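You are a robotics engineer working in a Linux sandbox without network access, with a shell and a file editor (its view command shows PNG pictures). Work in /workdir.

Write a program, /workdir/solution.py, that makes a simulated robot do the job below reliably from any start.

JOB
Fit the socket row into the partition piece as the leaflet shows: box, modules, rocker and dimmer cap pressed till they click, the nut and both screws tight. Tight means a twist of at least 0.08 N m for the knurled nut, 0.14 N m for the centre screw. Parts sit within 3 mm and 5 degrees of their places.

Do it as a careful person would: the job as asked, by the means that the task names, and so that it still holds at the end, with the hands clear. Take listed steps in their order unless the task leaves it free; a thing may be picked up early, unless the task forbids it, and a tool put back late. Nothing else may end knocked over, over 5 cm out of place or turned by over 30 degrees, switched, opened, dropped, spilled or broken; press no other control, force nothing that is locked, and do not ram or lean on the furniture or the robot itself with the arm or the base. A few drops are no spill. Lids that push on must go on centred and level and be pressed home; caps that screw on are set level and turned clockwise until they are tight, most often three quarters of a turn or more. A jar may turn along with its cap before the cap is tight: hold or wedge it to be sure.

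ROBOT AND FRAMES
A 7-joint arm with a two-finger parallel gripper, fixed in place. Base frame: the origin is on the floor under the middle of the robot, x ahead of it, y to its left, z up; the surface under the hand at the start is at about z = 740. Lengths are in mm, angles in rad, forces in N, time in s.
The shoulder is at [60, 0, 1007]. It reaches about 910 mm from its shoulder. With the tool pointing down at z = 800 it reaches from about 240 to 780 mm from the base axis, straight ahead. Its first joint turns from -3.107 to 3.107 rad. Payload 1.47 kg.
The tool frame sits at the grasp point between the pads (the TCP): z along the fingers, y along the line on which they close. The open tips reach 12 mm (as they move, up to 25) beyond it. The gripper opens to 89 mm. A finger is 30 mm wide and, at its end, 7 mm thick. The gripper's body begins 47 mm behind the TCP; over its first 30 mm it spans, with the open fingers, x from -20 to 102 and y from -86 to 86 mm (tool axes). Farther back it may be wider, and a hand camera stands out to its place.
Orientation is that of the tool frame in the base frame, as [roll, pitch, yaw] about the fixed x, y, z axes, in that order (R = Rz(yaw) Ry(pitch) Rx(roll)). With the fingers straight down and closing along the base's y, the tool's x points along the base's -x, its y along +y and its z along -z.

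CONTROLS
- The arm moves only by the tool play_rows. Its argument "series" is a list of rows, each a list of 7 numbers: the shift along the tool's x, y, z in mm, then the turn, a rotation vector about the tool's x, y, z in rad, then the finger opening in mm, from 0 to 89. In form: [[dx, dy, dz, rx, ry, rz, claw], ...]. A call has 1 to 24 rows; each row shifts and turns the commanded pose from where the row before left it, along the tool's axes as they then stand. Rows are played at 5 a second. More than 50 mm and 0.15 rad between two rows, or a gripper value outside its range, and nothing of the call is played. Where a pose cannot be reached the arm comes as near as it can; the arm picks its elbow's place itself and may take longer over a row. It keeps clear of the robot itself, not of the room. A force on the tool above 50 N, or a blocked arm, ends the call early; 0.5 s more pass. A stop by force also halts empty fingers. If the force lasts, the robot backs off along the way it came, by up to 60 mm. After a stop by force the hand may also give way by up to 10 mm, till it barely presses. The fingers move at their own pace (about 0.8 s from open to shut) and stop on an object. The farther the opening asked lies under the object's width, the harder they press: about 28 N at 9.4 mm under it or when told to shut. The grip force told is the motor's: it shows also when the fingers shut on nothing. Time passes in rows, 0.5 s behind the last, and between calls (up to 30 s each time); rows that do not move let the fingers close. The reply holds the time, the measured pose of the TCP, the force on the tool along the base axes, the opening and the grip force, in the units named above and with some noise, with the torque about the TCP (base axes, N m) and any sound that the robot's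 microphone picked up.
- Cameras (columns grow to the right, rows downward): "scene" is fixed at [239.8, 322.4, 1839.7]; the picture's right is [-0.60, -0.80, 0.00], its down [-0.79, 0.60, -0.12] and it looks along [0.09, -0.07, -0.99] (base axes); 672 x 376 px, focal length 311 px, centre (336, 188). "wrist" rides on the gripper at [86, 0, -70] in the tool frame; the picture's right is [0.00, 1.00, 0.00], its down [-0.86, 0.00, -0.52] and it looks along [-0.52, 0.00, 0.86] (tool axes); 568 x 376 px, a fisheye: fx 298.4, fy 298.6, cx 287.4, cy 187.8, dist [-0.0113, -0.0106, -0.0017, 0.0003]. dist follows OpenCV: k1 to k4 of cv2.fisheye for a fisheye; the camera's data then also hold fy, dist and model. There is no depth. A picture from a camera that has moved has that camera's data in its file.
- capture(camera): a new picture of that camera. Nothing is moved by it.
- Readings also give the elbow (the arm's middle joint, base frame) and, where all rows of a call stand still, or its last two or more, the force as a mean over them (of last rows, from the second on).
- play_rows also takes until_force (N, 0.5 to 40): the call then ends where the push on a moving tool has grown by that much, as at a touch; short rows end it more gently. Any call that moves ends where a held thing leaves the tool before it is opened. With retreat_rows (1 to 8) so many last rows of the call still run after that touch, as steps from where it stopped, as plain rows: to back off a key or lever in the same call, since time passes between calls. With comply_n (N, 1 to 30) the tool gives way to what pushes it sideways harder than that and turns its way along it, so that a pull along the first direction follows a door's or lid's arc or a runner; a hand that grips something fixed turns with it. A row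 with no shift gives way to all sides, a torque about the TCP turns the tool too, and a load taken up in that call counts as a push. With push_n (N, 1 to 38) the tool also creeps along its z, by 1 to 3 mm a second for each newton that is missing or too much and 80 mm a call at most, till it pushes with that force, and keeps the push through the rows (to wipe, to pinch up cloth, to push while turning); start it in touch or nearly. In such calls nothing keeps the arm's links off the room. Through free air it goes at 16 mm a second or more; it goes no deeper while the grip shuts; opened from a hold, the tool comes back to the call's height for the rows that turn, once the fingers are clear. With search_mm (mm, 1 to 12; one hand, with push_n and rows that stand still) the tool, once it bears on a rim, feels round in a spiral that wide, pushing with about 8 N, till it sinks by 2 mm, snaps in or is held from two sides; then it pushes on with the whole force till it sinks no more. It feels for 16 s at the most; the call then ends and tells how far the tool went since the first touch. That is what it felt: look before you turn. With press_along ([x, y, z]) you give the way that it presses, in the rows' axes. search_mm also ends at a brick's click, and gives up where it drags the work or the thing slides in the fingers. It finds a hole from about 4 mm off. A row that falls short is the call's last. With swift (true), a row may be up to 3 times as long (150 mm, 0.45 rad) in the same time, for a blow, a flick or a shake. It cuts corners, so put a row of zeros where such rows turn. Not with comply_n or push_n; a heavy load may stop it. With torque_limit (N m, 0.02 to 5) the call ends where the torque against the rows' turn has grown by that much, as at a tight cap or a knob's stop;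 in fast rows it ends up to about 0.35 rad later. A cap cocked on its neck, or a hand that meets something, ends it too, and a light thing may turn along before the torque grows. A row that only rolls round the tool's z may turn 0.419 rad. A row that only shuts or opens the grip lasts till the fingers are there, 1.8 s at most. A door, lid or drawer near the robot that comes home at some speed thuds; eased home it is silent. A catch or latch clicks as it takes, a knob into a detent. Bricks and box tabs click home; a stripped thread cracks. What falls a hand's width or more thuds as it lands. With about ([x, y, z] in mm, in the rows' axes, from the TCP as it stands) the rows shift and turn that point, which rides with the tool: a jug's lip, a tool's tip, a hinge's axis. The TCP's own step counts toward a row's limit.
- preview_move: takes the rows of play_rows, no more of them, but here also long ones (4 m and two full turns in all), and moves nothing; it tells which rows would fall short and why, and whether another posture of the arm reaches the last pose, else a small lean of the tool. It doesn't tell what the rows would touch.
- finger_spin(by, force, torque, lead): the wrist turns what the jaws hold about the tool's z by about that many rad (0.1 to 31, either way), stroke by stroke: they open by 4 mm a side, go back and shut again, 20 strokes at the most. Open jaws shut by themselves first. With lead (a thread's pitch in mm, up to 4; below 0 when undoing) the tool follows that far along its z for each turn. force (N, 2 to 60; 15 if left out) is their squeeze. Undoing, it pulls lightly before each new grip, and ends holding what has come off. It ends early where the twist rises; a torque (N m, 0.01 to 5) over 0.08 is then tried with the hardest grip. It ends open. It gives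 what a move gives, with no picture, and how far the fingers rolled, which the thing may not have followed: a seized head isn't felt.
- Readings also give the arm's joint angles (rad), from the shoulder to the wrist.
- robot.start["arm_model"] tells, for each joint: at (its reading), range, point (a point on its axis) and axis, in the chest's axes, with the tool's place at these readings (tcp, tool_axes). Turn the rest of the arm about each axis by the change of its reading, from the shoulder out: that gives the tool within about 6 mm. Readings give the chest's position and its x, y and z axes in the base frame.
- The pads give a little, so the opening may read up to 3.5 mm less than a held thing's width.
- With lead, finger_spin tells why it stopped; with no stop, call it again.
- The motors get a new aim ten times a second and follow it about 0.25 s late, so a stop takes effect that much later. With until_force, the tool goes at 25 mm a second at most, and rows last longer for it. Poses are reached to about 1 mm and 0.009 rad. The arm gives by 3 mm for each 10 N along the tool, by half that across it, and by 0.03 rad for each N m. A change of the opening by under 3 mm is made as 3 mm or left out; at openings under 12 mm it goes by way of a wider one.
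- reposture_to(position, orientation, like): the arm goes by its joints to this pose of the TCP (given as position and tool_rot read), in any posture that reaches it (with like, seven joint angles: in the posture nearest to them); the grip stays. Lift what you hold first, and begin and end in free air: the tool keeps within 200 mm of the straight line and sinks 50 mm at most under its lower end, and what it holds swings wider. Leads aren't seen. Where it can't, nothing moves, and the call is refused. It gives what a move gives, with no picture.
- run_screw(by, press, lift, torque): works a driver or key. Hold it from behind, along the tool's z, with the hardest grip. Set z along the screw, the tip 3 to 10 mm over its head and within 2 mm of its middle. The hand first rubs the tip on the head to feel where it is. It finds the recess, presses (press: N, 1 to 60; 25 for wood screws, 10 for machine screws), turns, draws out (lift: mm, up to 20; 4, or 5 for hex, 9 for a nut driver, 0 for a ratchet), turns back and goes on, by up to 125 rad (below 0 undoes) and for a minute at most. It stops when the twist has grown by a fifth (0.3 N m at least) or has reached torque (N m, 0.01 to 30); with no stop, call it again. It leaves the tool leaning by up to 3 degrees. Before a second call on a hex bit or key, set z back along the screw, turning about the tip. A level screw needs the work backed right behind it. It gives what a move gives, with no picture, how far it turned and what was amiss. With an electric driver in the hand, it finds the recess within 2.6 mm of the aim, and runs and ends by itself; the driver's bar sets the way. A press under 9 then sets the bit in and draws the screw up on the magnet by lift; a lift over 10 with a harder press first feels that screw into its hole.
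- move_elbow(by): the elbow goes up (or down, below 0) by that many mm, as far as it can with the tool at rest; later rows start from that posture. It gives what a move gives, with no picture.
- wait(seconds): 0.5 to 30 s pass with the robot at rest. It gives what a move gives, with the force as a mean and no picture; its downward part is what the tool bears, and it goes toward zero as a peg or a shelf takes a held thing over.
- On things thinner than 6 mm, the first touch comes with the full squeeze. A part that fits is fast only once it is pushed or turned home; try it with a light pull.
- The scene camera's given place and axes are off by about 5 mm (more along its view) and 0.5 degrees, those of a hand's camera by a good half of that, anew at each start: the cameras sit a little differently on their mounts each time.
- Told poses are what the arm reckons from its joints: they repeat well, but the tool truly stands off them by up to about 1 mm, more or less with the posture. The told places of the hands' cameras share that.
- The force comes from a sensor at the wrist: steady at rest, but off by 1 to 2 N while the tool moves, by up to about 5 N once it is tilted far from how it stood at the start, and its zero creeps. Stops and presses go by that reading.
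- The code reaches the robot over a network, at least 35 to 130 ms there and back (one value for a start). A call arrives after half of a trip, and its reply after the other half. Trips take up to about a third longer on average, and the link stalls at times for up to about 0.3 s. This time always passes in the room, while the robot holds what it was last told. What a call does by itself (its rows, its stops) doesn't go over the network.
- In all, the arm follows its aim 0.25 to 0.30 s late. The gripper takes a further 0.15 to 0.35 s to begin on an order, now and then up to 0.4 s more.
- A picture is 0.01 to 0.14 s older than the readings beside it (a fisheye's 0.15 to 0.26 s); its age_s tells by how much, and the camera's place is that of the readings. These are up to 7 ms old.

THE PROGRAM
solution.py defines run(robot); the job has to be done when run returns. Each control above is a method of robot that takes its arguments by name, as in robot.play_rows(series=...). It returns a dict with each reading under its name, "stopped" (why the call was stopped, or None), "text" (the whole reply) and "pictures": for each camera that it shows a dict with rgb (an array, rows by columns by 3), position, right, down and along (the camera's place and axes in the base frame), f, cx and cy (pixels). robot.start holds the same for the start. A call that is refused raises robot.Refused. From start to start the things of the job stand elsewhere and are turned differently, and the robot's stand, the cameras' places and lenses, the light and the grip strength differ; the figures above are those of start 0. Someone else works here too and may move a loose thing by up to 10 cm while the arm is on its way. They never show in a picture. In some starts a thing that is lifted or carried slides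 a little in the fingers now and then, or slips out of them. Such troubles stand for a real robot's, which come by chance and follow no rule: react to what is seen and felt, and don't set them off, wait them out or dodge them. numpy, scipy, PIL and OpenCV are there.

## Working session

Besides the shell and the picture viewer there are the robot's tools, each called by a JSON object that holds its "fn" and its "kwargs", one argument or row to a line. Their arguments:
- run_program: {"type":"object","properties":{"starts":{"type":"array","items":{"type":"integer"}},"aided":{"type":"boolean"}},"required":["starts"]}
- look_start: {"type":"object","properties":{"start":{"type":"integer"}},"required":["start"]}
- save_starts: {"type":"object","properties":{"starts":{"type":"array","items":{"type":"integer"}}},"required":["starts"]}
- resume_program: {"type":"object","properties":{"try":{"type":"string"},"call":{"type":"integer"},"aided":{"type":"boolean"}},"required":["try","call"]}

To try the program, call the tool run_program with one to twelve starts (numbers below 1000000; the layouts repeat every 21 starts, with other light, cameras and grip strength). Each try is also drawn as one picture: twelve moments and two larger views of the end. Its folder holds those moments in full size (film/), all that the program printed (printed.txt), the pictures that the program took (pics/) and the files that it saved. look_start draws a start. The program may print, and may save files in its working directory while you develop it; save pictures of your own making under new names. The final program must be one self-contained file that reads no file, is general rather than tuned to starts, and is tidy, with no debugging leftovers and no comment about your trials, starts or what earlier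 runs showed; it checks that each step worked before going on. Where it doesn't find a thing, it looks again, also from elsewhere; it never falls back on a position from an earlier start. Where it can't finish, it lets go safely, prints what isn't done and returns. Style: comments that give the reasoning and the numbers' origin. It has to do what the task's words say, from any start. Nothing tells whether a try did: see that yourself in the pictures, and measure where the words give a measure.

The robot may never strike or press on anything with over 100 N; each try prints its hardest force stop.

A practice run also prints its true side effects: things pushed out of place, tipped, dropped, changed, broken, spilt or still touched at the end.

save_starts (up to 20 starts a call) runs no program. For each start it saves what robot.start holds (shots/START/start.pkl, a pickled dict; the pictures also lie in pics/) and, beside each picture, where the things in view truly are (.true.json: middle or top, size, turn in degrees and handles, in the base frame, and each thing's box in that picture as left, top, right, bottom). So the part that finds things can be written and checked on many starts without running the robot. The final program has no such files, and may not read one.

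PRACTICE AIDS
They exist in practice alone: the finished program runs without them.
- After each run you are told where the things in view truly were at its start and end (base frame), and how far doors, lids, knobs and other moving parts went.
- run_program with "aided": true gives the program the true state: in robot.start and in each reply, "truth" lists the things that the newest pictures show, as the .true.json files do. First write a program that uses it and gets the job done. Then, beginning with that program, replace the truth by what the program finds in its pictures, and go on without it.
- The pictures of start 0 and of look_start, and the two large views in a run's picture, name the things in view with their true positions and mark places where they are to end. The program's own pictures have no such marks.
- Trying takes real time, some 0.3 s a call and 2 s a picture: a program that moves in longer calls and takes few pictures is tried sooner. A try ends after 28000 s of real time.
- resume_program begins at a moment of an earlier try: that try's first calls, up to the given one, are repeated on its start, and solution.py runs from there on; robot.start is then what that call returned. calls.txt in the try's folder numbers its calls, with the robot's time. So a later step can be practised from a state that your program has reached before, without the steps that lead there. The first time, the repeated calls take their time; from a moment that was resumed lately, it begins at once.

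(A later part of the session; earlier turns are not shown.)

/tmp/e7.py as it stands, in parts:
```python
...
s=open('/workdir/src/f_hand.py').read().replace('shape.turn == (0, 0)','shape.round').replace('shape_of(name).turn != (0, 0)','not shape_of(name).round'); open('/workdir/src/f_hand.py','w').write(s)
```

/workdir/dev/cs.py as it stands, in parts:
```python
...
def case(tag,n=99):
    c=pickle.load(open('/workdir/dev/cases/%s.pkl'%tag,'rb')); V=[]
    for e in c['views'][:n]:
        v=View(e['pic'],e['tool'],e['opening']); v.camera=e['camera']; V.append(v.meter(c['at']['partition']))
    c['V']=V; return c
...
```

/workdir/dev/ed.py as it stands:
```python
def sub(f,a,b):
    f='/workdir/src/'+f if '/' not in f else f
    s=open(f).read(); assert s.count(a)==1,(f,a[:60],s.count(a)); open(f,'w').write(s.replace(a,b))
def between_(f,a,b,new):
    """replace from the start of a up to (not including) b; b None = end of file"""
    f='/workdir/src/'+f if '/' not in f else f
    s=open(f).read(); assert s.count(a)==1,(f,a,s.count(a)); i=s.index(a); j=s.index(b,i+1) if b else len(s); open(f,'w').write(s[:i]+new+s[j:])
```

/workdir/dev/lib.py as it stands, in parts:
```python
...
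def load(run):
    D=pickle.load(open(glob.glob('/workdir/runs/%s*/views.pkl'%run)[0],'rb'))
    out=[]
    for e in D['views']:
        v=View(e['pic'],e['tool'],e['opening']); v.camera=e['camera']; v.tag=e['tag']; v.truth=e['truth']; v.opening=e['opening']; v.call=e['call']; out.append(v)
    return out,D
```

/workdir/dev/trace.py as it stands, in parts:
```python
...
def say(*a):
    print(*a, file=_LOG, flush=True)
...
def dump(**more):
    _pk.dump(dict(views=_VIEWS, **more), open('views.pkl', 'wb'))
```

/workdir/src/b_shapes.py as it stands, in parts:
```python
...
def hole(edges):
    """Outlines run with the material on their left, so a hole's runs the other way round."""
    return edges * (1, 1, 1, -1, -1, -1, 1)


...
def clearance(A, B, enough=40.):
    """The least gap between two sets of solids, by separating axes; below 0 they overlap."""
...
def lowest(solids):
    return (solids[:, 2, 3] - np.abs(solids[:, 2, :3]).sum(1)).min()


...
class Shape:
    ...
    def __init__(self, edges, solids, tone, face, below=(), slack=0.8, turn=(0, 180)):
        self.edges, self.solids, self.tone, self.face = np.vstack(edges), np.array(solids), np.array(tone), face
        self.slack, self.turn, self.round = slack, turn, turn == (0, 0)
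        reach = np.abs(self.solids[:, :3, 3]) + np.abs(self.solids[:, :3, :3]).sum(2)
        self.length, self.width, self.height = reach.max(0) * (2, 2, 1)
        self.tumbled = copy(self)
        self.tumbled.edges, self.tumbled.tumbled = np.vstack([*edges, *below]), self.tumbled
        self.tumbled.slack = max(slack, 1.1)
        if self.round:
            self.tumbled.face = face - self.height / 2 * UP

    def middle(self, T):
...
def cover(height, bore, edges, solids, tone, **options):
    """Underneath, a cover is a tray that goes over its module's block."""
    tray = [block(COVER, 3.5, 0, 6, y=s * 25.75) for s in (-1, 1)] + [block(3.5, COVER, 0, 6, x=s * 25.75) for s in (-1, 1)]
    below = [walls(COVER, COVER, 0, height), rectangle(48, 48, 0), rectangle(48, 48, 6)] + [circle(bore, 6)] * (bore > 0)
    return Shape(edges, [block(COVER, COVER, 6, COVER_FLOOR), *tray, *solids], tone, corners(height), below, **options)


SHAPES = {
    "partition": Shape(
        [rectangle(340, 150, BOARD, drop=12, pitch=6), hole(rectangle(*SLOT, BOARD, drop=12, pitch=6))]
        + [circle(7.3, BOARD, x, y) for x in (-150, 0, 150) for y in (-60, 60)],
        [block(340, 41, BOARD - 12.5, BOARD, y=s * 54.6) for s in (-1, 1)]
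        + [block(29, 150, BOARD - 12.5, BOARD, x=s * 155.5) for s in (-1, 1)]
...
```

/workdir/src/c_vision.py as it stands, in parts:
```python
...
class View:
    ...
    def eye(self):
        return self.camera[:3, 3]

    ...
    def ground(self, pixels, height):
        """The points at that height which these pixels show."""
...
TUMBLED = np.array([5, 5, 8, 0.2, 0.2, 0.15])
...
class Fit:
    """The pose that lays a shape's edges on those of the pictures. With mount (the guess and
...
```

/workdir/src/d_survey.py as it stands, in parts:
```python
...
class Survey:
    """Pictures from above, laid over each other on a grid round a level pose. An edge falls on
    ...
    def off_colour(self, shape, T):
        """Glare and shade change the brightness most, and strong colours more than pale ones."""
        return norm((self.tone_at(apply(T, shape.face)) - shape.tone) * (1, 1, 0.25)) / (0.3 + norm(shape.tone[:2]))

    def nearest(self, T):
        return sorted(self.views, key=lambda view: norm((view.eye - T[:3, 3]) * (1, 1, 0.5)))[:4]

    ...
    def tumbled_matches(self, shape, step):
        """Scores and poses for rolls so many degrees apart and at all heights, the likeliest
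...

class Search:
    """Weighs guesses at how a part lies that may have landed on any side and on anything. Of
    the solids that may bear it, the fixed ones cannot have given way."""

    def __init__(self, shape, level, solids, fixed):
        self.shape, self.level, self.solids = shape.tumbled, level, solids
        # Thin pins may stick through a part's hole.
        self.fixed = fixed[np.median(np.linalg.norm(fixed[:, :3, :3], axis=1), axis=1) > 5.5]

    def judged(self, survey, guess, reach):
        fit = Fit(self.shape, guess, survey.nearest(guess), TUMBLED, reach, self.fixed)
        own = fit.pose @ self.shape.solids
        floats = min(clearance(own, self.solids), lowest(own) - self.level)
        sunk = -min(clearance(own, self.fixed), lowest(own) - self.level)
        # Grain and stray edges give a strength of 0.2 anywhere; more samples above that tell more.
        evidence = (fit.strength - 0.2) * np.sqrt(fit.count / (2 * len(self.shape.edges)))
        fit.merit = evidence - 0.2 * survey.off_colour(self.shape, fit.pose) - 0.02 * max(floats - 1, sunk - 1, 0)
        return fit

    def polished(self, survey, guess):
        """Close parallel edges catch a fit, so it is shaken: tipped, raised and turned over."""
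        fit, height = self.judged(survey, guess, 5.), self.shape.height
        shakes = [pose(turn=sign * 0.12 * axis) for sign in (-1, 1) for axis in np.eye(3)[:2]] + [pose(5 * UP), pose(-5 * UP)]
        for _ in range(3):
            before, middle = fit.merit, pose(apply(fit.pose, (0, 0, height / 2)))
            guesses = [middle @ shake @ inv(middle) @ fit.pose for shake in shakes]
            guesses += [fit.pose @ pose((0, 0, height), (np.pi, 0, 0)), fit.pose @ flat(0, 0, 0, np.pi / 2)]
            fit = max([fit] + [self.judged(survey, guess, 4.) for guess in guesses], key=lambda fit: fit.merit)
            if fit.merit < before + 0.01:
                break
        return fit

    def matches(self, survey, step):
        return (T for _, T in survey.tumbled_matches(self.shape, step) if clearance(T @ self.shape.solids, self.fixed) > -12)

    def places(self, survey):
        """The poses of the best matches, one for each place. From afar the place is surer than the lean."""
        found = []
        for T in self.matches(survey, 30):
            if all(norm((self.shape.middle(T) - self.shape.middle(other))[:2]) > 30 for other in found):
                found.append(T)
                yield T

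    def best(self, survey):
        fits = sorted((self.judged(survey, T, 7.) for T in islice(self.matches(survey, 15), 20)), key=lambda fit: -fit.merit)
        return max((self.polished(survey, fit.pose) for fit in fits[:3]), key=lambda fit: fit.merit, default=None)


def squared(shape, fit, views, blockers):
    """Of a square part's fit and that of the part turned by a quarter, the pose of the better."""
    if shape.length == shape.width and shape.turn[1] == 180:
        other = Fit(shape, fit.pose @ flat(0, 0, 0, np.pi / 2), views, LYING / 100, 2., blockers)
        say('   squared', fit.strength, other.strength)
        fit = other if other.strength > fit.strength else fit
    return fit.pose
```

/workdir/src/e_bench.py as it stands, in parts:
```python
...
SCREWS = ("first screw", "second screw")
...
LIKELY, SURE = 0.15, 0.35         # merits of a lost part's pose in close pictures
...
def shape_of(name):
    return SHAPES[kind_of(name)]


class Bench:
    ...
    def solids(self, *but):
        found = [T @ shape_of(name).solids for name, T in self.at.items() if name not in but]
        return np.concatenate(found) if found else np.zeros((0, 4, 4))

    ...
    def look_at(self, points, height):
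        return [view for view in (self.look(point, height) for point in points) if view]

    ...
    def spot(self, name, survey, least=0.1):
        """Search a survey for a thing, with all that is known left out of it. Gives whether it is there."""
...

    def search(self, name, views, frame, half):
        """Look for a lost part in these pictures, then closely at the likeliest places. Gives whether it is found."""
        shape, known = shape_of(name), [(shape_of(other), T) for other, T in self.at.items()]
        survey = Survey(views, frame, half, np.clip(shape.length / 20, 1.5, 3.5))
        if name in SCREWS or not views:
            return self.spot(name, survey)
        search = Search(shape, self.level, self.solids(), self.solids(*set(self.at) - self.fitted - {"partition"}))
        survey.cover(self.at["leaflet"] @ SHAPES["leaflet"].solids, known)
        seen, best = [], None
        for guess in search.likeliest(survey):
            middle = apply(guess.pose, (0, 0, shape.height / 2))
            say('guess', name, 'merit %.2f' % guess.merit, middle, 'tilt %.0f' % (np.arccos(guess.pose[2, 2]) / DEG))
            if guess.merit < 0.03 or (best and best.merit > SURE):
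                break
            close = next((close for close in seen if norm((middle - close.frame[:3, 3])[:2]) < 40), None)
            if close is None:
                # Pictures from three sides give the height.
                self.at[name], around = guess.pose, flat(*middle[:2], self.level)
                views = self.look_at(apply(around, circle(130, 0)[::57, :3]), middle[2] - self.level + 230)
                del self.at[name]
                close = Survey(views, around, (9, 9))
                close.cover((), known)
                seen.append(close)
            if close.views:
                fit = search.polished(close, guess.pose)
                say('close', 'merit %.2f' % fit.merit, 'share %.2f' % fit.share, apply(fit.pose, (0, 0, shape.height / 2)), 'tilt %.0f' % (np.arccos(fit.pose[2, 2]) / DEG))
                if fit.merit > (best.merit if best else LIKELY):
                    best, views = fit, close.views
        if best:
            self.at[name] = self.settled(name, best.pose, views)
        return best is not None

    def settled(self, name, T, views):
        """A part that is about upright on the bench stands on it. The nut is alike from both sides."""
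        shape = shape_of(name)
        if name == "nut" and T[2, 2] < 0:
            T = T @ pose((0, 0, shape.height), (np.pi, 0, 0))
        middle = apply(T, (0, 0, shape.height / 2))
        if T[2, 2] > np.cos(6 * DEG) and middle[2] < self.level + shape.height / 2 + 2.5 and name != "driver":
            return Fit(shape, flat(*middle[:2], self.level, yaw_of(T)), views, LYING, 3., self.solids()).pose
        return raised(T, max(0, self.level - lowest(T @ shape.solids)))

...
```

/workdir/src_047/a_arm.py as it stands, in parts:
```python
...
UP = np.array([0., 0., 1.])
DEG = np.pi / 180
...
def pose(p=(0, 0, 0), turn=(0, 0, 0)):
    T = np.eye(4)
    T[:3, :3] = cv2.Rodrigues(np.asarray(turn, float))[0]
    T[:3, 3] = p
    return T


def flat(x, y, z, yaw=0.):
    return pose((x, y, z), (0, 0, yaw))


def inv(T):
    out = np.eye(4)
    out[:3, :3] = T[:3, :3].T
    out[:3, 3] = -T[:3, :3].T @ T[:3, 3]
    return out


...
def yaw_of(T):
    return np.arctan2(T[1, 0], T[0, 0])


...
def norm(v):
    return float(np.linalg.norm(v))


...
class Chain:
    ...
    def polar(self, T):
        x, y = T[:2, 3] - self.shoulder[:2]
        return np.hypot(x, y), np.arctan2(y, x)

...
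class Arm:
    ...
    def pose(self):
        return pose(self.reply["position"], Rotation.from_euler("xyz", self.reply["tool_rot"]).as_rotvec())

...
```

```bash
cd /workdir && for f in dev/r2.py dev/r3.py dev/cs.py dev/two.sh dev/t7.py dev/t11.py dev/trace.py dev/aid.py dev/rec.sh dev/lib.py dev/ed.py dev/mkcases.py; do echo "### $f"; cat $f; done; ls dev/cases | wc -l; du -sh dev/cases; df -h /workdir | tail -1
```

```text
### dev/r2.py
from cs import *
import time
def setup(c,n=5,half=240):
    name=c['name']; sh=SHAPES[name]; at=c['at']; V=c['V'][:n]
    cen=np.mean([v.ground(np.array([v.data['cx'],v.data['cy']]),c['level']) for v in V],0)
    frame=flat(*cen[:2],c['level'],yaw_of(at['partition']))
    S=Survey(V,frame,(half,half),np.clip(sh.length/20,1.5,3.5))
    sol=lambda ns:np.concatenate([at[n]@shape_of(n).solids for n in ns])
    se=Search(sh,c['level'],sol(at),sol([n for n in at if n in c['fitted'] or n=='partition']))
    S.cover(at['leaflet']@SHAPES['leaflet'].solids,[(shape_of(n),T) for n,T in at.items()])
    return S,se
def mid(sh,P): return apply(P,(0,0,sh.height/2))
def tilt(P): return np.arccos(np.clip(P[2,2],-1,1))/DEG
if __name__=='__main__':
  for a in sys.argv[1:]:
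    c=case(a,8); S,se=setup(c); sh=SHAPES[c['name']]; t=c['truth']; p=np.array(t['centre'])
    G=[pose(p)@flat(0,0,0,y*DEG)@pose(turn=(t['tilt']*DEG,0,0))@flat(0,0,-sh.height/2,q*DEG) for y in range(0,360,10) for q in ((0,90) if sh.turn!=(0,0) else (0,))]
    F=sorted((se.judged(S,g,5.) for g in G),key=lambda f:-f.merit); f=F[0]
    print(a,c['name'],'from truth: merit %.2f share %.2f str %.2f n %d colour %.2f'%(f.merit,f.share,f.strength,f.count,S.off_colour(sh,f.pose)),mid(sh,f.pose)-p,tilt(f.pose),t['tilt'],'local off',(inv(S.frame)@f.pose)[:2,3])
    M=S.tumbled_matches(sh.tumbled)
    print('   coarse ranks',[(i,round(tilt(P))) for i,P in enumerate(M) if norm(mid(sh,P)-p)<15][:6])
    pickle.dump(f.pose,open('/workdir/dev/cache/true_%s.pkl'%a,'wb'))
### dev/r3.py
# stage 1 only: rank of the true place
from r2 import *
tags=sorted(f[:-4] for f in os.listdir('/workdir/dev/cases'))
tags=[t for t in tags if not sys.argv[2:] or any(a in t for a in sys.argv[2:])][int(sys.argv[1])::2]
out=[]
for a in tags:
    c=pickle.load(open('/workdir/dev/cases/%s.pkl'%a,'rb'))
    if not c['truth'] or c['name'] in SCREWS or len(c['views'])<8 or (c['name'] in('box','frame') and not sys.argv[2:]) or a in('048_43_16','048_43_17'): continue
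    c=case(a,5); t0=time.time(); S,se=setup(c); sh=SHAPES[c['name']]; p=np.array(c['truth']['centre'])
    d=[norm((sh.middle(T)-p)[:2]) for T in islice(se.places(S),12)]
    r=[i for i,x in enumerate(d) if x<25]
    out.append('%s %s/%d r%s d%.0f'%(a[4:],c['name'][:8],c['truth']['tilt'],r[0] if r else '-',d[r[0]] if r else norm((S.frame[:3,3]-p)[:2])))
print(' | '.join(out))
### dev/cs.py
from lib import *
def case(tag,n=99):
    c=pickle.load(open('/workdir/dev/cases/%s.pkl'%tag,'rb')); V=[]
    for e in c['views'][:n]:
        v=View(e['pic'],e['tool'],e['opening']); v.camera=e['camera']; V.append(v.meter(c['at']['partition']))
    c['V']=V; return c
if __name__=='__main__':
    ims=[];lab=[]
    for a in sys.argv[1:]:
        c=case(a); V=c['V']; t=c['truth']; p=np.array(t['centre'])
        vs=sorted([i for i in range(len(V)) if V[i].sees(p[None])[0]],key=lambda i:norm(V[i].eye-p))[:3]
        print(a,c['name'],len(V),t['centre'],t['tilt'],vs)
        for i in vs:
            u=V[i].project(p); h=int(max(25,min(150,SHAPES[c['name']].length*0.85))*298/norm(V[i].eye-p))
            ims.append(cv2.resize(cv2.getRectSubPix(V[i].data['rgb'][...,::-1].copy(),(2*h,2*h),tuple(u)),(200,200),interpolation=cv2.INTER_CUBIC)); lab.append('%s v%d'%(a[-5:],i))
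    mont(ims,6,'v/a.png',1.0,lab)
### dev/two.sh
#!/bin/bash
export OMP_NUM_THREADS=1 OPENBLAS_NUM_THREADS=1; cd /workdir/dev; s=$1; shift
python3 $s 0 "$@" > /tmp/o1 2>&1 & python3 $s 1 "$@" > /tmp/o2 2>&1; wait; cat /tmp/o1 /tmp/o2
### dev/t7.py
def go(b,first=None,last=None):
    steps=b.steps()
    if first: steps=steps[[s[0] for s in steps].index(first)+1:]
    for what,step,*a in steps:
        t=b.attempt(step,*a)
        if t: print('FAILED',what,t); return
        save(b,what)
        if what==last: return
    print('ALL DONE')
def run(robot):
  try: go(Job(robot))
  finally: dump()
### dev/t11.py
# test: let parts fall on their way and go on with the job (aided only for the log)
class TestJob(Job):
    todo=None
    def truth_of(self,name):
        for e in _VIEWS[::-1][:4]:
            for t in e['truth'] or ():
                if NAMES.get(t['name'],t['name'])==name: return t['centre'],t.get('tilt'),t.get('yaw')
    def find_again(self,name):
        import time; t=time.process_time()
        try: super().find_again(name)
        finally:
            T=self.at.get(name)
            say('FOUND',name,None if T is None else (apply(T,(0,0,shape_of(name).height/2)),round(np.arccos(min(1,T[2,2]))/DEG)),'truth',self.truth_of(name),'cpu %.0f'%(time.process_time()-t))
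    def line_up(self,target,rise):
        name,arm=self.held,self.arm
        if name in self.todo:
            self.todo.remove(name); rng=self.rng
            G=raised(self.at['partition']@target@inv(self.in_hand),rise)
            d=norm((G-arm.aim)[:2,3]); s=1-rng.uniform(0,min(1,200/d))
            q0,q1=arm.joints,self.chain.solve(G); T=self.chain.forward(q0+(q1-q0)*s)[0]
            T=raised(T,max(0,G[2,3]-T[2,3]-10))
            tilt=rng.choice(TILTS)*DEG*(name not in('box','frame','driver'))
            P=raised(T@pose(turn=(0,-tilt,0)),30*(tilt>0))
            if P[2,0]<-0.01: P=raised(T@pose(turn=(0,tilt,0)),30)
            if self.chain.solve(P) is not None and self.room(self.chain.solve(P),self.solids())>10: T=P
            self.travel(T); arm.grip(arm.width+20); arm.slipped=True
            say('INJECT',name,(inv(self.at['partition'])@arm.pose@self.in_hand)[:3,3],tilt/DEG)
            raise Trouble('injected drop')
        return super().line_up(target,rise)
def run(robot):
  try:
    b=TestJob(robot)
    b.rng=np.random.default_rng(int(robot.start['pictures']['wrist']['rgb'].astype(int).sum())%100000+SEED)
    b.todo=[n for n in DROP if b.rng.uniform()<CHANCE.get(n,1)]
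    for what,step,*a in b.steps():
        if SKIP_SCREWS and 'screw' in what: continue
        t=b.attempt(step,*a)
        if t:
            print('FAILED',what,t); say('FAILED',what,t)
            if what in('the box','finding the parts','the frame'): return
            b.last.clear()
        else: save(b,what)
    print('END')
  finally: dump()
### dev/trace.py
import pickle as _pk, re as _re, os as _os
np.set_printoptions(precision=2, suppress=True, linewidth=200)
_LOG = open('trace.txt', 'w') if _os.path.basename(_os.getcwd()) not in ('dev', 'workdir', 'src') else open(_os.devnull, 'w')
_N = [0]
_VIEWS = []
_DRAW = [True]
def say(*a):
    print(*a, file=_LOG, flush=True)
def _short(t):
    t=t.replace('the force on the tool changed by as much as was asked; the commanded pose now lies on the row\'s line, as far along as the tool got','FORCE')
    return _re.sub(r'mean force: \[.*?\]','',t)[:400]
def trace(arm, control, arguments):
    _N[0] += 1
    r = arm.reply
    extra = [l for l in r['text'].split('\n') if not _re.match(r'(time_s|position|tool_rot|contact_force|moment|width|grasp_force|joint|elbow|chest)', l)]
    opt = {k: v for k, v in arguments.items() if k not in ('series','position','like','orientation')}
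    say('  #%d' % _N[0], control if control != 'play_rows' else 'rows%d' % len(arguments['series']), opt or '', 't', r['time_s'], r['position'], 'F', r['contact_force'], 'w', r['width'], r['grasp_force'], 'j3 %.2f' % r['joint angles'][2], _short(' | '.join(extra)))
_FITS = [0]
def trace_fit(fit, shape, views, seen):
    if not _DRAW[0] or len(views) > 1 or __import__("sys")._getframe(2).f_code.co_name in ("check_round","squared"): return
    _FITS[0] += 1
    v = views[0]; shown, pixels, normal, found = seen[0]
    im = cv2.resize(v.data['rgb'][..., ::-1], None, fx=2, fy=2, interpolation=cv2.INTER_CUBIC)
    P = v.project(apply(fit.pose, shape.edges[shown, :3]))
    for q, p, n, f in zip(P, pixels, normal, found):
        ok = f > 4 and abs((q - p) @ n) < 0.8
        cv2.circle(im, tuple(int(k) for k in (q + .5) * 2), 1, (0, 255, 0) if ok else (255, 0, 255), -1)
    name = [k for k, s in SHAPES.items() if s is shape or s.tumbled is shape]
    cv2.imwrite('fit%03d_%s.jpg' % (_FITS[0], name[0].replace(' ', '_') if name else 'x'), im)
    say('   fit', _FITS[0], name, fit.pose[:3, 3], turn_of(fit.pose) / DEG, 'share %.2f n %d str %.2f' % (fit.share, fit.count, fit.strength))
def keep(view, tag, truth=None):
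    _N[0] += 1
    _VIEWS.append(dict(pic=view.data, tool=view.tool, opening=getattr(view, 'opening', 0), camera=view.camera, tag=tag, call=_N[0], truth=truth))
    say('  #%d' % _N[0], 'capture', len(_VIEWS) - 1, tag)
def dump(**more):
    _pk.dump(dict(views=_VIEWS, **more), open('views.pkl', 'wb'))
### dev/aid.py
NAMES={'cavity box':'box','four-way frame':'frame','switch rocker':'rocker','knurled nut':'nut','dimmer cap':'cap','electric cross screwdriver':'driver','socket row leaflet':'leaflet','tool block':'tool block'}
def aided_world(b):
    import sys,pickle,glob
    T0={t['name']:t['centre'] for t in b.robot.start['truth']}
    def miss(i):
        L={t['name']:t['centre'] for t in pickle.load(open('/workdir/dev/truth.pkl','rb'))[i]}
        return np.median([norm(np.array(L[n])-T0[n]) for n in T0 if n in L])
    layout=min(range(20),key=miss); say('layout',layout)
    f=[x for x in glob.glob('/workdir/runs/0*_start%d/log.pkl'%layout) if x.split('/')[3][:3] in('009','010','011')][0]
    L=pickle.load(open(f,'rb')); x=pickle.load(open('/workdir/dev/part.pkl','rb'))[layout]
    b.at['partition']=flat(x[0],x[1],740,x[3]/100); S=[]
    for e in L['log']:
        for t in e['truth']:
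            n=NAMES.get(t['name'],t['name'])
            if n=='centre screw':
                if not any(np.allclose(t['centre'],u['centre'],atol=3) for u in S): S.append(t)
            elif n in SHAPES:
                b.at[n]=flat(*t['centre'][:2],740,t['yaw']*DEG)
                if n=='leaflet': b.at[n]=b.at[n]@pose((0,-96,0))
    for n in('driver','tool block'): b.at[n]=b.at['partition']@pose((-440,100,0))
    for i,t in enumerate(S): b.at['screw %d'%(i+1)]=flat(*t['centre'][:2],740,t['yaw']*DEG+np.pi)@pose((4.5,0,0))
def save(b,tag):
    d={k:v for k,v in b.__dict__.items() if k not in('robot','arm','chain','grip','rng')}
    _pk.dump((d,b.chain.__dict__,b.arm.aim,b.arm.opening,_N[0]),open('state_%s.pkl'%tag.replace(' ','_'),'wb')); say('== saved',tag,'at call',_N[0])
def restore(cls,robot,run,tag):
    import glob
    d,ch,aim,opening,n=_pk.load(open(glob.glob('/workdir/runs/%s*/state_%s.pkl'%(run,tag.replace(' ','_')))[0],'rb'))
    b=cls.__new__(cls); b.__dict__.update(d); b.robot=robot; b.chain=Chain.__new__(Chain); b.chain.__dict__.update(ch)
    a=b.arm=Arm.__new__(Arm); a.robot,a.chain,a.reply,a.heard,a.aim,a.opening,a.slipped=robot,b.chain,robot.start,'',aim,opening,False; _N[0]=n
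    return b
### dev/rec.sh
#!/bin/bash
# rec.sh run [pattern]: recovery lines
for f in /workdir/runs/$1*/trace.txt; do echo "== $(basename $(dirname $f))"; grep -a -E "^(INJECT|FOUND|TROUBLE [^i]|TROUBLE in r|FAILED|dropped in|set down|bad width|rake|moved|grip .*False cost [2-9][0-9]$2)" $f | sed -E 's/([0-9]\.[0-9])[0-9]+( |$|,|\])/\1\2/g; s/array//g; s/ +/ /g; s/heading .* lean/lean/; s/opening.*\]//; s/[()]//g; s/\.0([],])/\1/g' | uniq | cut -c1-130; done
### dev/lib.py
import sys,glob,pickle,os
os.chdir('/workdir')
for _f in sorted(glob.glob('/workdir/src/[a-y]_*.py'))+['/workdir/dev/trace.py']: exec(compile(open(_f).read(),_f,'exec'))
_DRAW[0]=False
sys.path.insert(0,'/workdir')
from mont import mont
def load(run):
    D=pickle.load(open(glob.glob('/workdir/runs/%s*/views.pkl'%run)[0],'rb'))
    out=[]
    for e in D['views']:
        v=View(e['pic'],e['tool'],e['opening']); v.camera=e['camera']; v.tag=e['tag']; v.truth=e['truth']; v.opening=e['opening']; v.call=e['call']; out.append(v)
    return out,D
### dev/ed.py
def sub(f,a,b):
    f='/workdir/src/'+f if '/' not in f else f
    s=open(f).read(); assert s.count(a)==1,(f,a[:60],s.count(a)); open(f,'w').write(s.replace(a,b))
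def between_(f,a,b,new):
    """replace from the start of a up to (not including) b; b None = end of file"""
    f='/workdir/src/'+f if '/' not in f else f
    s=open(f).read(); assert s.count(a)==1,(f,a,s.count(a)); i=s.index(a); j=s.index(b,i+1) if b else len(s); open(f,'w').write(s[:i]+new+s[j:])
### dev/mkcases.py
from r1 import *
for run in sys.argv[1:]:
    E=pickle.load(open(glob.glob('/workdir/runs/%s*/views.pkl'%run)[0],'rb'))['views']; last=None
    for k,c in enumerate(cases(run)):
        none='None' in c['line'].split('truth')[0]
        if none and last==(c['name'],True): continue
        last=(c['name'],none); t=None
        for i in c['views']:
            for u in E[i]['truth'] or ():
                if NAMES.get(u['name'],u['name'])==c['name']: t=u
        d=state(run,c['state']); at=dict(d['at']); at.pop(c['name'],None)
        pickle.dump(dict(name=c['name'],views=[{k:v for k,v in E[i].items() if k!='truth'} for i in c['views']],at=at,fitted=d['fitted'],level=d['level'],truth=t,line=c['line']),open('/workdir/dev/cases/%s_%02d.pkl'%(run.replace('_start','_'),k),'wb'))
    del E
56
422M	dev/cases
/dev/vda        252G  9.2G   72G  12% /
```

```bash
cd /workdir && cat > /tmp/e.py <<'EOF'
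import sys; sys.path.insert(0,'/workdir/dev')
from ed import *
between_('d_survey.py','class Search:','def squared','''class Search:
    """Looks for a part that may have landed on any side and on anything. known holds the shape
    and pose of what may bear it; of those, the fixed solids cannot have given way."""

    def __init__(self, shape, level, known, fixed):
        self.shape, self.level, self.known = shape.tumbled, level, known
        self.solids = np.concatenate([T @ other.solids for other, T in known])
        # Thin pins may stick through a part's hole.
        self.fixed = fixed[np.median(np.linalg.norm(fixed[:, :3, :3], axis=1), axis=1) > 5.5]

    def survey(self, views, frame, half, cell):
        """The leaflet's drawings are left out, since they show the parts too."""
        survey = Survey(views, frame, half, cell)
        survey.cover([solid for other, T in self.known if other is SHAPES["leaflet"] for solid in T @ other.solids], self.known)
        return survey

    def matches(self, survey, step):
        return (T for _, T in survey.tumbled_matches(self.shape, step) if clearance(T @ self.shape.solids, self.fixed) > -12)

    def places(self, views, frame, half):
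        """The poses of the best matches, one for each place. From afar the place is surer than the lean."""
        found = []
        for T in self.matches(self.survey(views, frame, half, np.clip(self.shape.length / 20, 1.5, 3.5)), 30):
            if all(norm((self.shape.middle(T) - self.shape.middle(other))[:2]) > 30 for other in found):
                found.append(T)
                yield T

    def best(self, views, place):
        """The best fit near a place."""
        length = self.shape.length
        frame = flat(*self.shape.middle(place)[:2], self.level)
        survey = self.survey(views, frame, (min(0.9 * length, 0.5 * length + 45) + 20,) * 2, np.clip(length / 35, 0.8, 3.5))
        fits = sorted((self.judged(survey, T, 7.) for T in (place, *islice(self.matches(survey, 15), 20))), key=lambda fit: -fit.merit)
        return max((self.polished(survey, fit.pose) for fit in fits[:3]), key=lambda fit: fit.merit)

    def judged(self, survey, guess, reach):
        fit = Fit(self.shape, guess, survey.nearest(guess), TUMBLED, reach, self.fixed)
        own = fit.pose @ self.shape.solids
        floats = min(clearance(own, self.solids), lowest(own) - self.level)
        sunk = -min(clearance(own, self.fixed), lowest(own) - self.level)
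        # Grain and stray edges give a strength of 0.2 anywhere; more samples above that tell more.
        evidence = (fit.strength - 0.2) * np.sqrt(fit.count / (2 * self.shape.samples))
        fit.merit = evidence - 0.2 * survey.off_colour(self.shape, fit.pose) - 0.02 * max(floats - 1, sunk - 1, 0)
        return fit

    def polished(self, survey, guess):
        """Close parallel edges catch a fit, so it is shaken: tipped, raised and turned over."""
        fit, height = self.judged(survey, guess, 5.), self.shape.height
        shakes = [pose(turn=sign * 0.12 * axis) for sign in (-1, 1) for axis in np.eye(3)[:2]] + [pose(5 * UP), pose(-5 * UP)]
        for _ in range(3):
            before, middle = fit.merit, pose(self.shape.middle(fit.pose))
            guesses = [middle @ shake @ inv(middle) @ fit.pose for shake in shakes]
            guesses += [fit.pose @ pose((0, 0, height), (np.pi, 0, 0)), fit.pose @ flat(0, 0, 0, np.pi / 2)]
            fit = max([fit] + [self.judged(survey, guess, 4.) for guess in guesses], key=lambda fit: fit.merit)
            if fit.merit < before + 0.01:
                break
        return fit


''')
sub('b_shapes.py','''        self.tumbled.slack = max(slack, 1.1)
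        if self.round:
''','''        self.tumbled.slack = max(slack, 1.1)
        self.tumbled.samples = len(self.tumbled.edges) - 220 * self.round      # of a barrel's 24 lines only two show
        if self.round:
''')
between_('e_bench.py','    def search(self, name','    def settled','''    def search(self, name, views, frame, half):
        """Look for a lost part in these pictures, then closely at the likeliest places. Gives whether it is found."""
        if name in SCREWS or not views:
            return self.spot(name, Survey(views, frame, half))
        shape, fits = shape_of(name), []
        search = Search(shape, self.level, [(shape_of(other), T) for other, T in self.at.items()],
                        self.solids(*set(self.at) - self.fitted - {"partition"}))
        for place in islice(filter(self.within_reach, search.places(views, frame, half)), 4):
            # Pictures from three sides give the height.
            self.at[name], middle = place, shape.middle(place)
            close = self.look_at([middle + (65 * np.cos(a), 65 * np.sin(a), 0) for a in (0, 120 * DEG, 240 * DEG)],
                                 middle[2] - self.level + 230) + views
            del self.at[name]
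            fits.append((search.best(close, place), close))
            fit = fits[-1][0]; say('close', middle, 'merit %.2f' % fit.merit, 'share %.2f' % fit.share, shape.middle(fit.pose), 'tilt %.0f' % (np.arccos(fit.pose[2, 2]) / DEG))
            if fits[-1][0].merit > SURE:
                break
        fit, close = max(fits, key=lambda pair: pair[0].merit, default=(None, None))
        if fit and fit.merit > LIKELY:
            self.at[name] = self.settled(name, fit.pose, close[:3])
        return name in self.at

    def within_reach(self, T):
        return abs((inv(self.at["partition"]) @ T)[0, 3]) < 470 and self.chain.polar(T)[0] < 860

''')
EOF
python3 /tmp/e.py
cat > dev/r4.py <<'EOF'
# stage 1 + stage 2 at the true place
from cs import *
import time
def tilt(P): return np.arccos(np.clip(P[2,2],-1,1))/DEG
def setup(c):
    name=c['name']; at=c['at']; V=c['V'][:5]
    cen=np.mean([v.ground(np.array([v.data['cx'],v.data['cy']]),c['level']) for v in V],0)
    frame=flat(*cen[:2],c['level'],yaw_of(at['partition']))
    sol=lambda ns:np.concatenate([at[n]@shape_of(n).solids for n in ns])
    return Search(SHAPES[name],c['level'],[(shape_of(n),T) for n,T in at.items()],sol([n for n in at if n in c['fitted'] or n=='partition'])),V,frame
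def close_views(c,p):
    V=[v for v in c['V'][5:] if norm((v.eye-p)[:2])<150 and v.eye[2]-p[2]<270]
    return sorted(V,key=lambda v:norm((v.eye-p)[:2]))[:3]
def place_of(a,c,se,V,frame):
    f='/workdir/dev/cache/pl_%s.pkl'%a
    if not os.path.exists(f): pickle.dump(list(islice(se.places(V,frame,(240,240)),8)),open(f,'wb'))
    return pickle.load(open(f,'rb'))
if __name__=='__main__':
  tags=sorted(f[:-4] for f in os.listdir('/workdir/dev/cases'))
  tags=[t for t in tags if not sys.argv[2:] or any(a in t for a in sys.argv[2:])][int(sys.argv[1])::2]
  for a in tags:
    c=pickle.load(open('/workdir/dev/cases/%s.pkl'%a,'rb'))
    if not c['truth'] or c['name'] in SCREWS or len(c['views'])<8 or a in('048_43_16','048_43_17'): continue
    c=case(a,20); se,V,frame=setup(c); sh=SHAPES[c['name']]; p=np.array(c['truth']['centre']); t0=time.time()
    P=place_of(a,c,se,V,frame); t1=time.time()
    d=[norm((sh.middle(T)-p)[:2]) for T in P]; r=int(np.argmin(d)); C=close_views(c,p)
    f=se.best(C+V,P[r]); t2=time.time()
    pickle.dump(f.pose,open('/workdir/dev/cache/best_%s.pkl'%a,'wb'))
    wrong=[T for T,x in zip(P[:4],d) if x>60][:1]
    fm=['%.2f/%d'%(se.best(close_views(c,sh.middle(T))+V,T).merit,len(close_views(c,sh.middle(T)))) for T in wrong]
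    e=norm(sh.middle(f.pose)-p); bad=e>3 or abs(tilt(f.pose)-c['truth']['tilt'])>5
    print(a[4:],c['name'][:9],'%d/%d'%(c['truth']['tilt'],tilt(f.pose)),'r%d c%d e%.1f m%.2f'%(r,len(C),e,f.merit),*fm,'%.0fs'%(t2-t1),'BAD'*bad,flush=True)
EOF
mkdir -p dev/cache; rm -f dev/cache/pl_*; time timeout 570 dev/two.sh r4.py
```

```text
Traceback (most recent call last):
  File "/workdir/dev/r4.py", line 32, in <module>
    print(a[4:],c['name'][:9],'%d/%d'%(c['truth']['tilt'],tilt(f.pose)),'r%d c%d e%.1f m%.2f'%(r,len(C),e,f.merit),*fm,'%.0fs'%(t2-t1),'BAD'*bad,flush=True)
                                                                                                                                       ~~~~~^~~~
TypeError: can't multiply sequence by non-int of type 'numpy.bool'
Traceback (most recent call last):
  File "/workdir/dev/r4.py", line 32, in <module>
    print(a[4:],c['name'][:9],'%d/%d'%(c['truth']['tilt'],tilt(f.pose)),'r%d c%d e%.1f m%.2f'%(r,len(C),e,f.merit),*fm,'%.0fs'%(t2-t1),'BAD'*bad,flush=True)
                                                                                                                                       ~~~~~^~~~
TypeError: can't multiply sequence by non-int of type 'numpy.bool'
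real	0m38.576s
user	1m12.733s
sys	0m0.427s
```

```bash
cd /workdir && sed -i "s/'BAD'\*bad/'BAD'*bool(bad)/" dev/r4.py && time timeout 1500 dev/two.sh r4.py
```

```text
Still running in the background as job /tmp/bash_jobs.1000/7bc23f250d9c (pid 11024).
```

```bash
cd /workdir && grep -a -n -B12 -A14 "fell short" runs/048_start52/trace.txt | cut -c1-330 | head -70
```

```text
146-  #84 rows2  t 161.6 [493.6, -109.4, 803.4] F [5.1, -9.2, 0.8] w 3.2 25.0 j3 0.07 
147-  #85 rows2  t 162.6 [493.6, -109.4, 803.4] F [5.1, -9.1, 0.8] w 3.2 25.2 j3 0.07 
148-  #86 rows1  t 163.5 [493.6, -109.4, 803.4] F [5.1, -9.2, 0.8] w 3.2 25.1 j3 0.07 
149-  #87 capture 22 box
150-   fit 6 ['box'] [ 494.71 -108.9   758.69] [  1.23  -2.15 -87.31] share 0.42 n 255 str 0.35
151-   fit 7 ['box'] [ 494.52 -109.39  759.42] [ -0.04  -0.12 -89.69] share 0.90 n 263 str 0.73
152-in hand [-0.4  -0.35 43.98] [-1.04 -1.6  91.96]
153-  #88 rows3  t 164.9 [493.9, -109.5, 803.3] F [-2.3, -4.7, 11.9] w 3.2 25.0 j3 0.07 
154-  #89 rows3  t 166.2 [493.8, -109.5, 802.9] F [-1.3, -4.1, 19.6] w 3.2 25.8 j3 0.07 
155-  #90 rows3  t 167.4 [493.8, -109.9, 801.5] F [-8.9, -2.6, 29.4] w 3.2 25.3 j3 0.07 heard: snap
156-  #91 rows5  t 169.1 [493.8, -109.9, 801.5] F [2.1, -7.3, 8.6] w 3.2 25.3 j3 0.07 
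157-  #92 rows3  t 171.8 [493.8, -110.0, 801.3] F [0.1, 0.3, 0.2] w 16.1 0.0 j3 0.07  | out of reach, approached as far as the arm can: row 1 (row 1: the arm can't take that pose from this posture; short by 0.0 mm and 0.07 rad)
158:TROUBLE the arm fell short of a pose
159-== saved trouble92 at call 92
160-  #93 rows6  t 173.6 [490.4, -103.0, 875.8] F [0.3, 0.2, 0.2] w 16.1 0.0 j3 0.07 
161-grip box heading 90.0 lean 0.353646333244784 opening 18.0 tool [-0.    0.   44.64] 2 True cost 0.0
162-  #94 rows3  t 177.8 [490.5, -102.9, 875.8] F [0.3, 0.2, 0.2] w 88.8 0.0 j3 0.07 
163-  #95 reposture_to  t 178.8 [495.2, -110.4, 892.2] F [0.3, 0.0, 0.2] w 88.8 0.1 j3 0.07 
164-  #96 rows1  t 179.6 [495.1, -110.2, 892.1] F [0.1, 0.1, 0.1] w 88.8 0.1 j3 0.07 
165-  #97 capture 23 None
166-   fit 8 ['box'] [ 495.12 -110.15  757.74] [ -0.    -0.14 -89.68] share 0.99 n 278 str 0.79
167-  #98 rows3  t 183.4 [495.1, -110.2, 892.2] F [0.2, 0.0, 0.1] w 17.7 0.0 j3 0.07 
168-  #99 rows1  t 184.3 [495.1, -110.0, 876.9] F [0.4, 0.1, 0.3] w 17.7 0.0 j3 0.07 
169-  #100 rows13 {'until_force': 6} t 187.9 [494.9, -109.8, 802.6] F [0.2, -0.1, 0.4] w 17.7 0.1 j3 0.06 
170-  #101 rows3  t 189.6 [494.9, -110.1, 802.6] F [-0.9, -0.9, 0.4] w 2.1 24.8 j3 0.06 
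171-  #102 rows4  t 191.0 [495.0, -110.0, 893.0] F [0.2, 0.4, -0.9] w 2.1 24.5 j3 0.06 heard: pop
172-  #103 rows1  t 191.9 [495.1, -109.8, 892.4] F [0.1, 0.3, -0.7] w 2.1 24.7 j3 0.06 
```

```bash
cd /workdir && sed -n 120,147p runs/048_start52/trace.txt | cut -c1-260; grep -a -c "out of reach, app" runs/04[5-8]*/trace.txt | grep -v ":0"; sed -n 172,215p runs/048_start52/trace.txt | cut -c1-200
```

```text
  #66 reposture_to  t 119.3 [354.9, -135.9, 875.3] F [0.5, 0.1, 0.2] w 88.3 0.2 j3 0.00 
  #67 rows1  t 120.1 [354.7, -136.1, 875.1] F [0.4, 0.1, 0.2] w 88.3 0.1 j3 0.00 
  #68 capture 19 None
   fit 2 ['box'] [ 354.53 -135.8   740.39] [ -0.02  -0.12 -87.21] share 1.00 n 438 str 0.77
  #69 rows3  t 122.4 [354.7, -136.1, 875.1] F [0.3, 0.1, 0.0] w 17.7 0.2 j3 0.00 
  #70 rows1  t 123.3 [354.1, -135.2, 859.4] F [0.4, 0.2, -0.1] w 17.7 0.0 j3 0.00 
  #71 rows13 {'until_force': 6} t 126.9 [354.7, -135.6, 785.1] F [0.2, 0.0, 0.1] w 17.7 0.1 j3 -0.01 
  #72 rows3  t 128.7 [354.7, -135.6, 785.2] F [0.0, 0.1, 0.3] w 2.1 24.1 j3 -0.01 
  #73 rows4  t 130.2 [353.6, -135.9, 875.3] F [0.5, 0.1, -0.9] w 2.1 24.5 j3 -0.01 
  #74 rows1  t 131.1 [353.9, -136.0, 875.0] F [0.3, 0.0, -0.9] w 2.1 24.9 j3 -0.01 
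  #75 capture 20 box
   fit 3 ['box'] [ 353.9  -136.    830.43] [ -0.19  -0.07 -87.26] share 0.98 n 258 str 0.72
in hand [ 0.09 -0.07 44.57] [-0.03  0.08 89.84]
  #76 rows7  t 133.3 [495.6, -109.9, 894.2] F [0.4, 0.3, -0.9] w 2.1 25.0 j3 0.09 
  #77 reposture_to  t 134.3 [495.1, -110.1, 894.4] F [0.1, 0.2, -0.9] w 2.1 24.4 j3 0.09 
  #78 rows1  t 135.1 [495.2, -110.1, 894.3] F [0.0, 0.1, -1.0] w 2.1 25.0 j3 0.09 
  #79 capture 21 box
   fit 4 ['box'] [ 495.39 -109.77  849.71] [  0.32   0.05 -89.72] share 0.98 n 258 str 0.76
in hand [ 0.11 -0.08 44.59] [-0.02  0.11 89.83]
   fit 5 ['partition'] [ 495.55 -109.8   739.98] [ -0.02   0.02 -89.92] share 0.91 n 101 str 0.74
  #80 rows2 {'until_force': 8} t 137.7 [494.8, -110.0, 852.8] F [0.2, 0.4, -0.8] w 2.1 24.4 j3 0.08 
  #81 rows24 {'until_force': 5} t 139.8 [494.9, -110.2, 842.2] F [0.0, 0.5, -0.9] w 2.1 24.5 j3 0.08 stopped in row 8: FORCE
landed 39.6316216467327 [-0.27  0.11 57.61]
  #82 rows2 {'push_n': 10, 'press_along': [0.0016415346018579637, 0.0012247044236131893, 0.9999979027294136], 'search_mm': 4} t 159.4 [493.8, -109.5, 803.4] F [4.7, -8.8, 3.4] w 3.2 25.2 j3 0.07  | the tool went since the first touch: [-1.4, 0.7, -0.7]
searched 0.8316216467326285 [-0.39  0.18 18.83]
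  #83 rows2  t 160.5 [493.6, -109.4, 803.4] F [5.1, -9.1, 0.8] w 3.2 25.4 j3 0.07 
  #84 rows2  t 161.6 [493.6, -109.4, 803.4] F [5.1, -9.2, 0.8] w 3.2 25.0 j3 0.07 
  #85 rows2  t 162.6 [493.6, -109.4, 803.4] F [5.1, -9.1, 0.8] w 3.2 25.2 j3 0.07 
runs/048_start52/trace.txt:1
  #103 rows1  t 191.9 [495.1, -109.8, 892.4] F [0.1, 0.3, -0.7] w 2.1 24.7 j3 0.06 
  #104 capture 24 box
   fit 9 ['box'] [ 494.99 -109.91  847.82] [ -0.19  -0.05 -89.58] share 0.99 n 259 str 0.77
in hand [-0.2   0.04 44.58] [-0.21 -0.11 89.86]
  #105 rows1  t 192.9 [494.8, -110.0, 894.7] F [0.0, 0.2, -0.9] w 2.1 24.3 j3 0.06 
  #106 reposture_to  t 193.8 [494.8, -110.0, 894.6] F [0.1, 0.1, -1.1] w 2.1 24.7 j3 0.06 
  #107 rows1  t 194.6 [494.8, -110.0, 894.5] F [0.1, 0.2, -0.9] w 2.1 24.4 j3 0.06 
  #108 capture 25 box
   fit 10 ['box'] [ 494.62 -110.12  849.9 ] [ -0.24  -0.   -90.02] share 0.98 n 259 str 0.76
in hand [-0.22  0.05 44.6 ] [-0.22 -0.11 89.85]
   fit 11 ['partition'] [ 495.51 -109.9   739.97] [ -0.02   0.02 -89.91] share 0.86 n 103 str 0.70
  #109 rows2 {'until_force': 8} t 197.2 [495.0, -110.2, 853.3] F [0.2, 0.4, -0.9] w 2.1 24.3 j3 0.06 
  #110 rows24 {'until_force': 5} t 199.3 [495.1, -109.8, 842.9] F [0.1, 0.5, -0.7] w 2.1 24.2 j3 0.05 stopped in row 7: FORCE
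landed 40.321878282848616 [-0.22 -0.06 58.29]
  #111 rows2 {'push_n': 10, 'press_along': [-0.003595754354169815, 0.001123688257467435, 0.9999929039124851], 'search_mm': 4} t 218.9 [493.6, -109.3, 802.7] F [5.3, -9.1, 2.3] w 2.1 24.4 j3 0.04  | th
searched 0.12187828284868374 [-0.33 -0.13 18.11]
  #112 rows2  t 219.9 [493.6, -109.2, 802.7] F [2.9, -8.6, 1.3] w 2.1 24.8 j3 0.04 
  #113 rows2  t 221.0 [493.6, -109.2, 802.7] F [2.8, -8.5, 1.2] w 2.1 24.6 j3 0.04 
  #114 rows2  t 222.0 [493.6, -109.2, 802.7] F [2.8, -8.5, 1.3] w 2.1 24.7 j3 0.04 
  #115 rows1  t 222.9 [493.6, -109.2, 802.7] F [2.8, -8.5, 1.2] w 2.1 24.4 j3 0.04 
  #116 capture 26 box
   fit 12 ['box'] [ 494.68 -107.62  758.19] [ -0.12  -1.47 -89.15] share 0.69 n 265 str 0.54
   fit 13 ['box'] [ 492.88 -110.    757.89] [ -0.7   -0.06 -89.48] share 0.76 n 270 str 0.63
   fit 14 ['box'] [ 496.9  -110.91  753.8 ] [  0.96  -2.81 -89.4 ] share 0.21 n 290 str 0.12
   fit 15 ['box'] [ 493.23 -110.35  748.02] [ -0.14  -1.24 -89.23] share 0.24 n 313 str 0.17
   fit 16 ['box'] [ 494.53 -109.69  743.45] [  1.47  -2.64 -89.19] share 0.22 n 320 str 0.11
   fit 17 ['box'] [ 486.57 -109.94  757.91] [  0.75  -1.6  -88.93] share 0.34 n 245 str 0.25
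   fit 18 ['box'] [ 499.2  -109.28  757.83] [ -0.65  -0.44 -89.75] share 0.41 n 279 str 0.30
   fit 19 ['box'] [ 477.68 -109.67  757.85] [ -0.54  -0.44 -89.45] share 0.27 n 220 str 0.20
   fit 20 ['box'] [ 509.47 -109.06  757.93] [ -0.37  -0.74 -89.52] share 0.16 n 289 str 0.11
   fit 21 ['box'] [493.43 -37.94 758.63] [ -0.29   0.15 -89.79] share 0.81 n 215 str 0.63
   fit 22 ['box'] [ 494.04 -180.76  758.83] [ -0.44  -0.16 -89.58] share 0.79 n 219 str 0.63
in hand [ -1.03 -71.81  43.16] [-1.12 -2.11 90.17]
  #117 rows10  t 226.1 [491.6, -101.6, 887.0] F [0.4, 0.3, 0.1] w 0.0 22.3 j3 0.05 stopped in row 10: the held thing left the tool; the commanded pose is now the measured one
TROUBLE a thing slipped out of the fingers
== saved trouble117 at call 117
  #118 rows3  t 227.4 [491.6, -101.4, 887.2] F [0.4, 0.1, 0.4] w 0.0 22.2 j3 0.05 
  #119 rows3  t 229.1 [491.6, -101.4, 887.2] F [0.5, 0.2, 0.4] w 16.1 0.2 j3 0.05 
  #120 rows4  t 230.5 [491.5, -102.0, 940.5] F [0.4, 0.3, 0.1] w 16.1 0.0 j3 0.05 
  #121 rows3  t 232.6 [491.5, -102.0, 940.2] F [0.5, 0.3, 0.4] w 88.8 0.1 j3 0.05 
  #122 reposture_to  t 234.2 [421.0, 40.9, 974.5] F [0.4, 0.3, 0.5] w 88.8 0.1 j3 0.00 
  #123 rows1  t 235.1 [421.1, 40.9, 974.5] F [0.4, 0.4, 0.3] w 88.8 0.1 j3 0.00 
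  #124 capture 27 None
  #125 reposture_to  t 236.5 [421.7, -100.0, 973.7] F [1.1, 0.9, 0.3] w 88.8 0.1 j3 -0.01 
```

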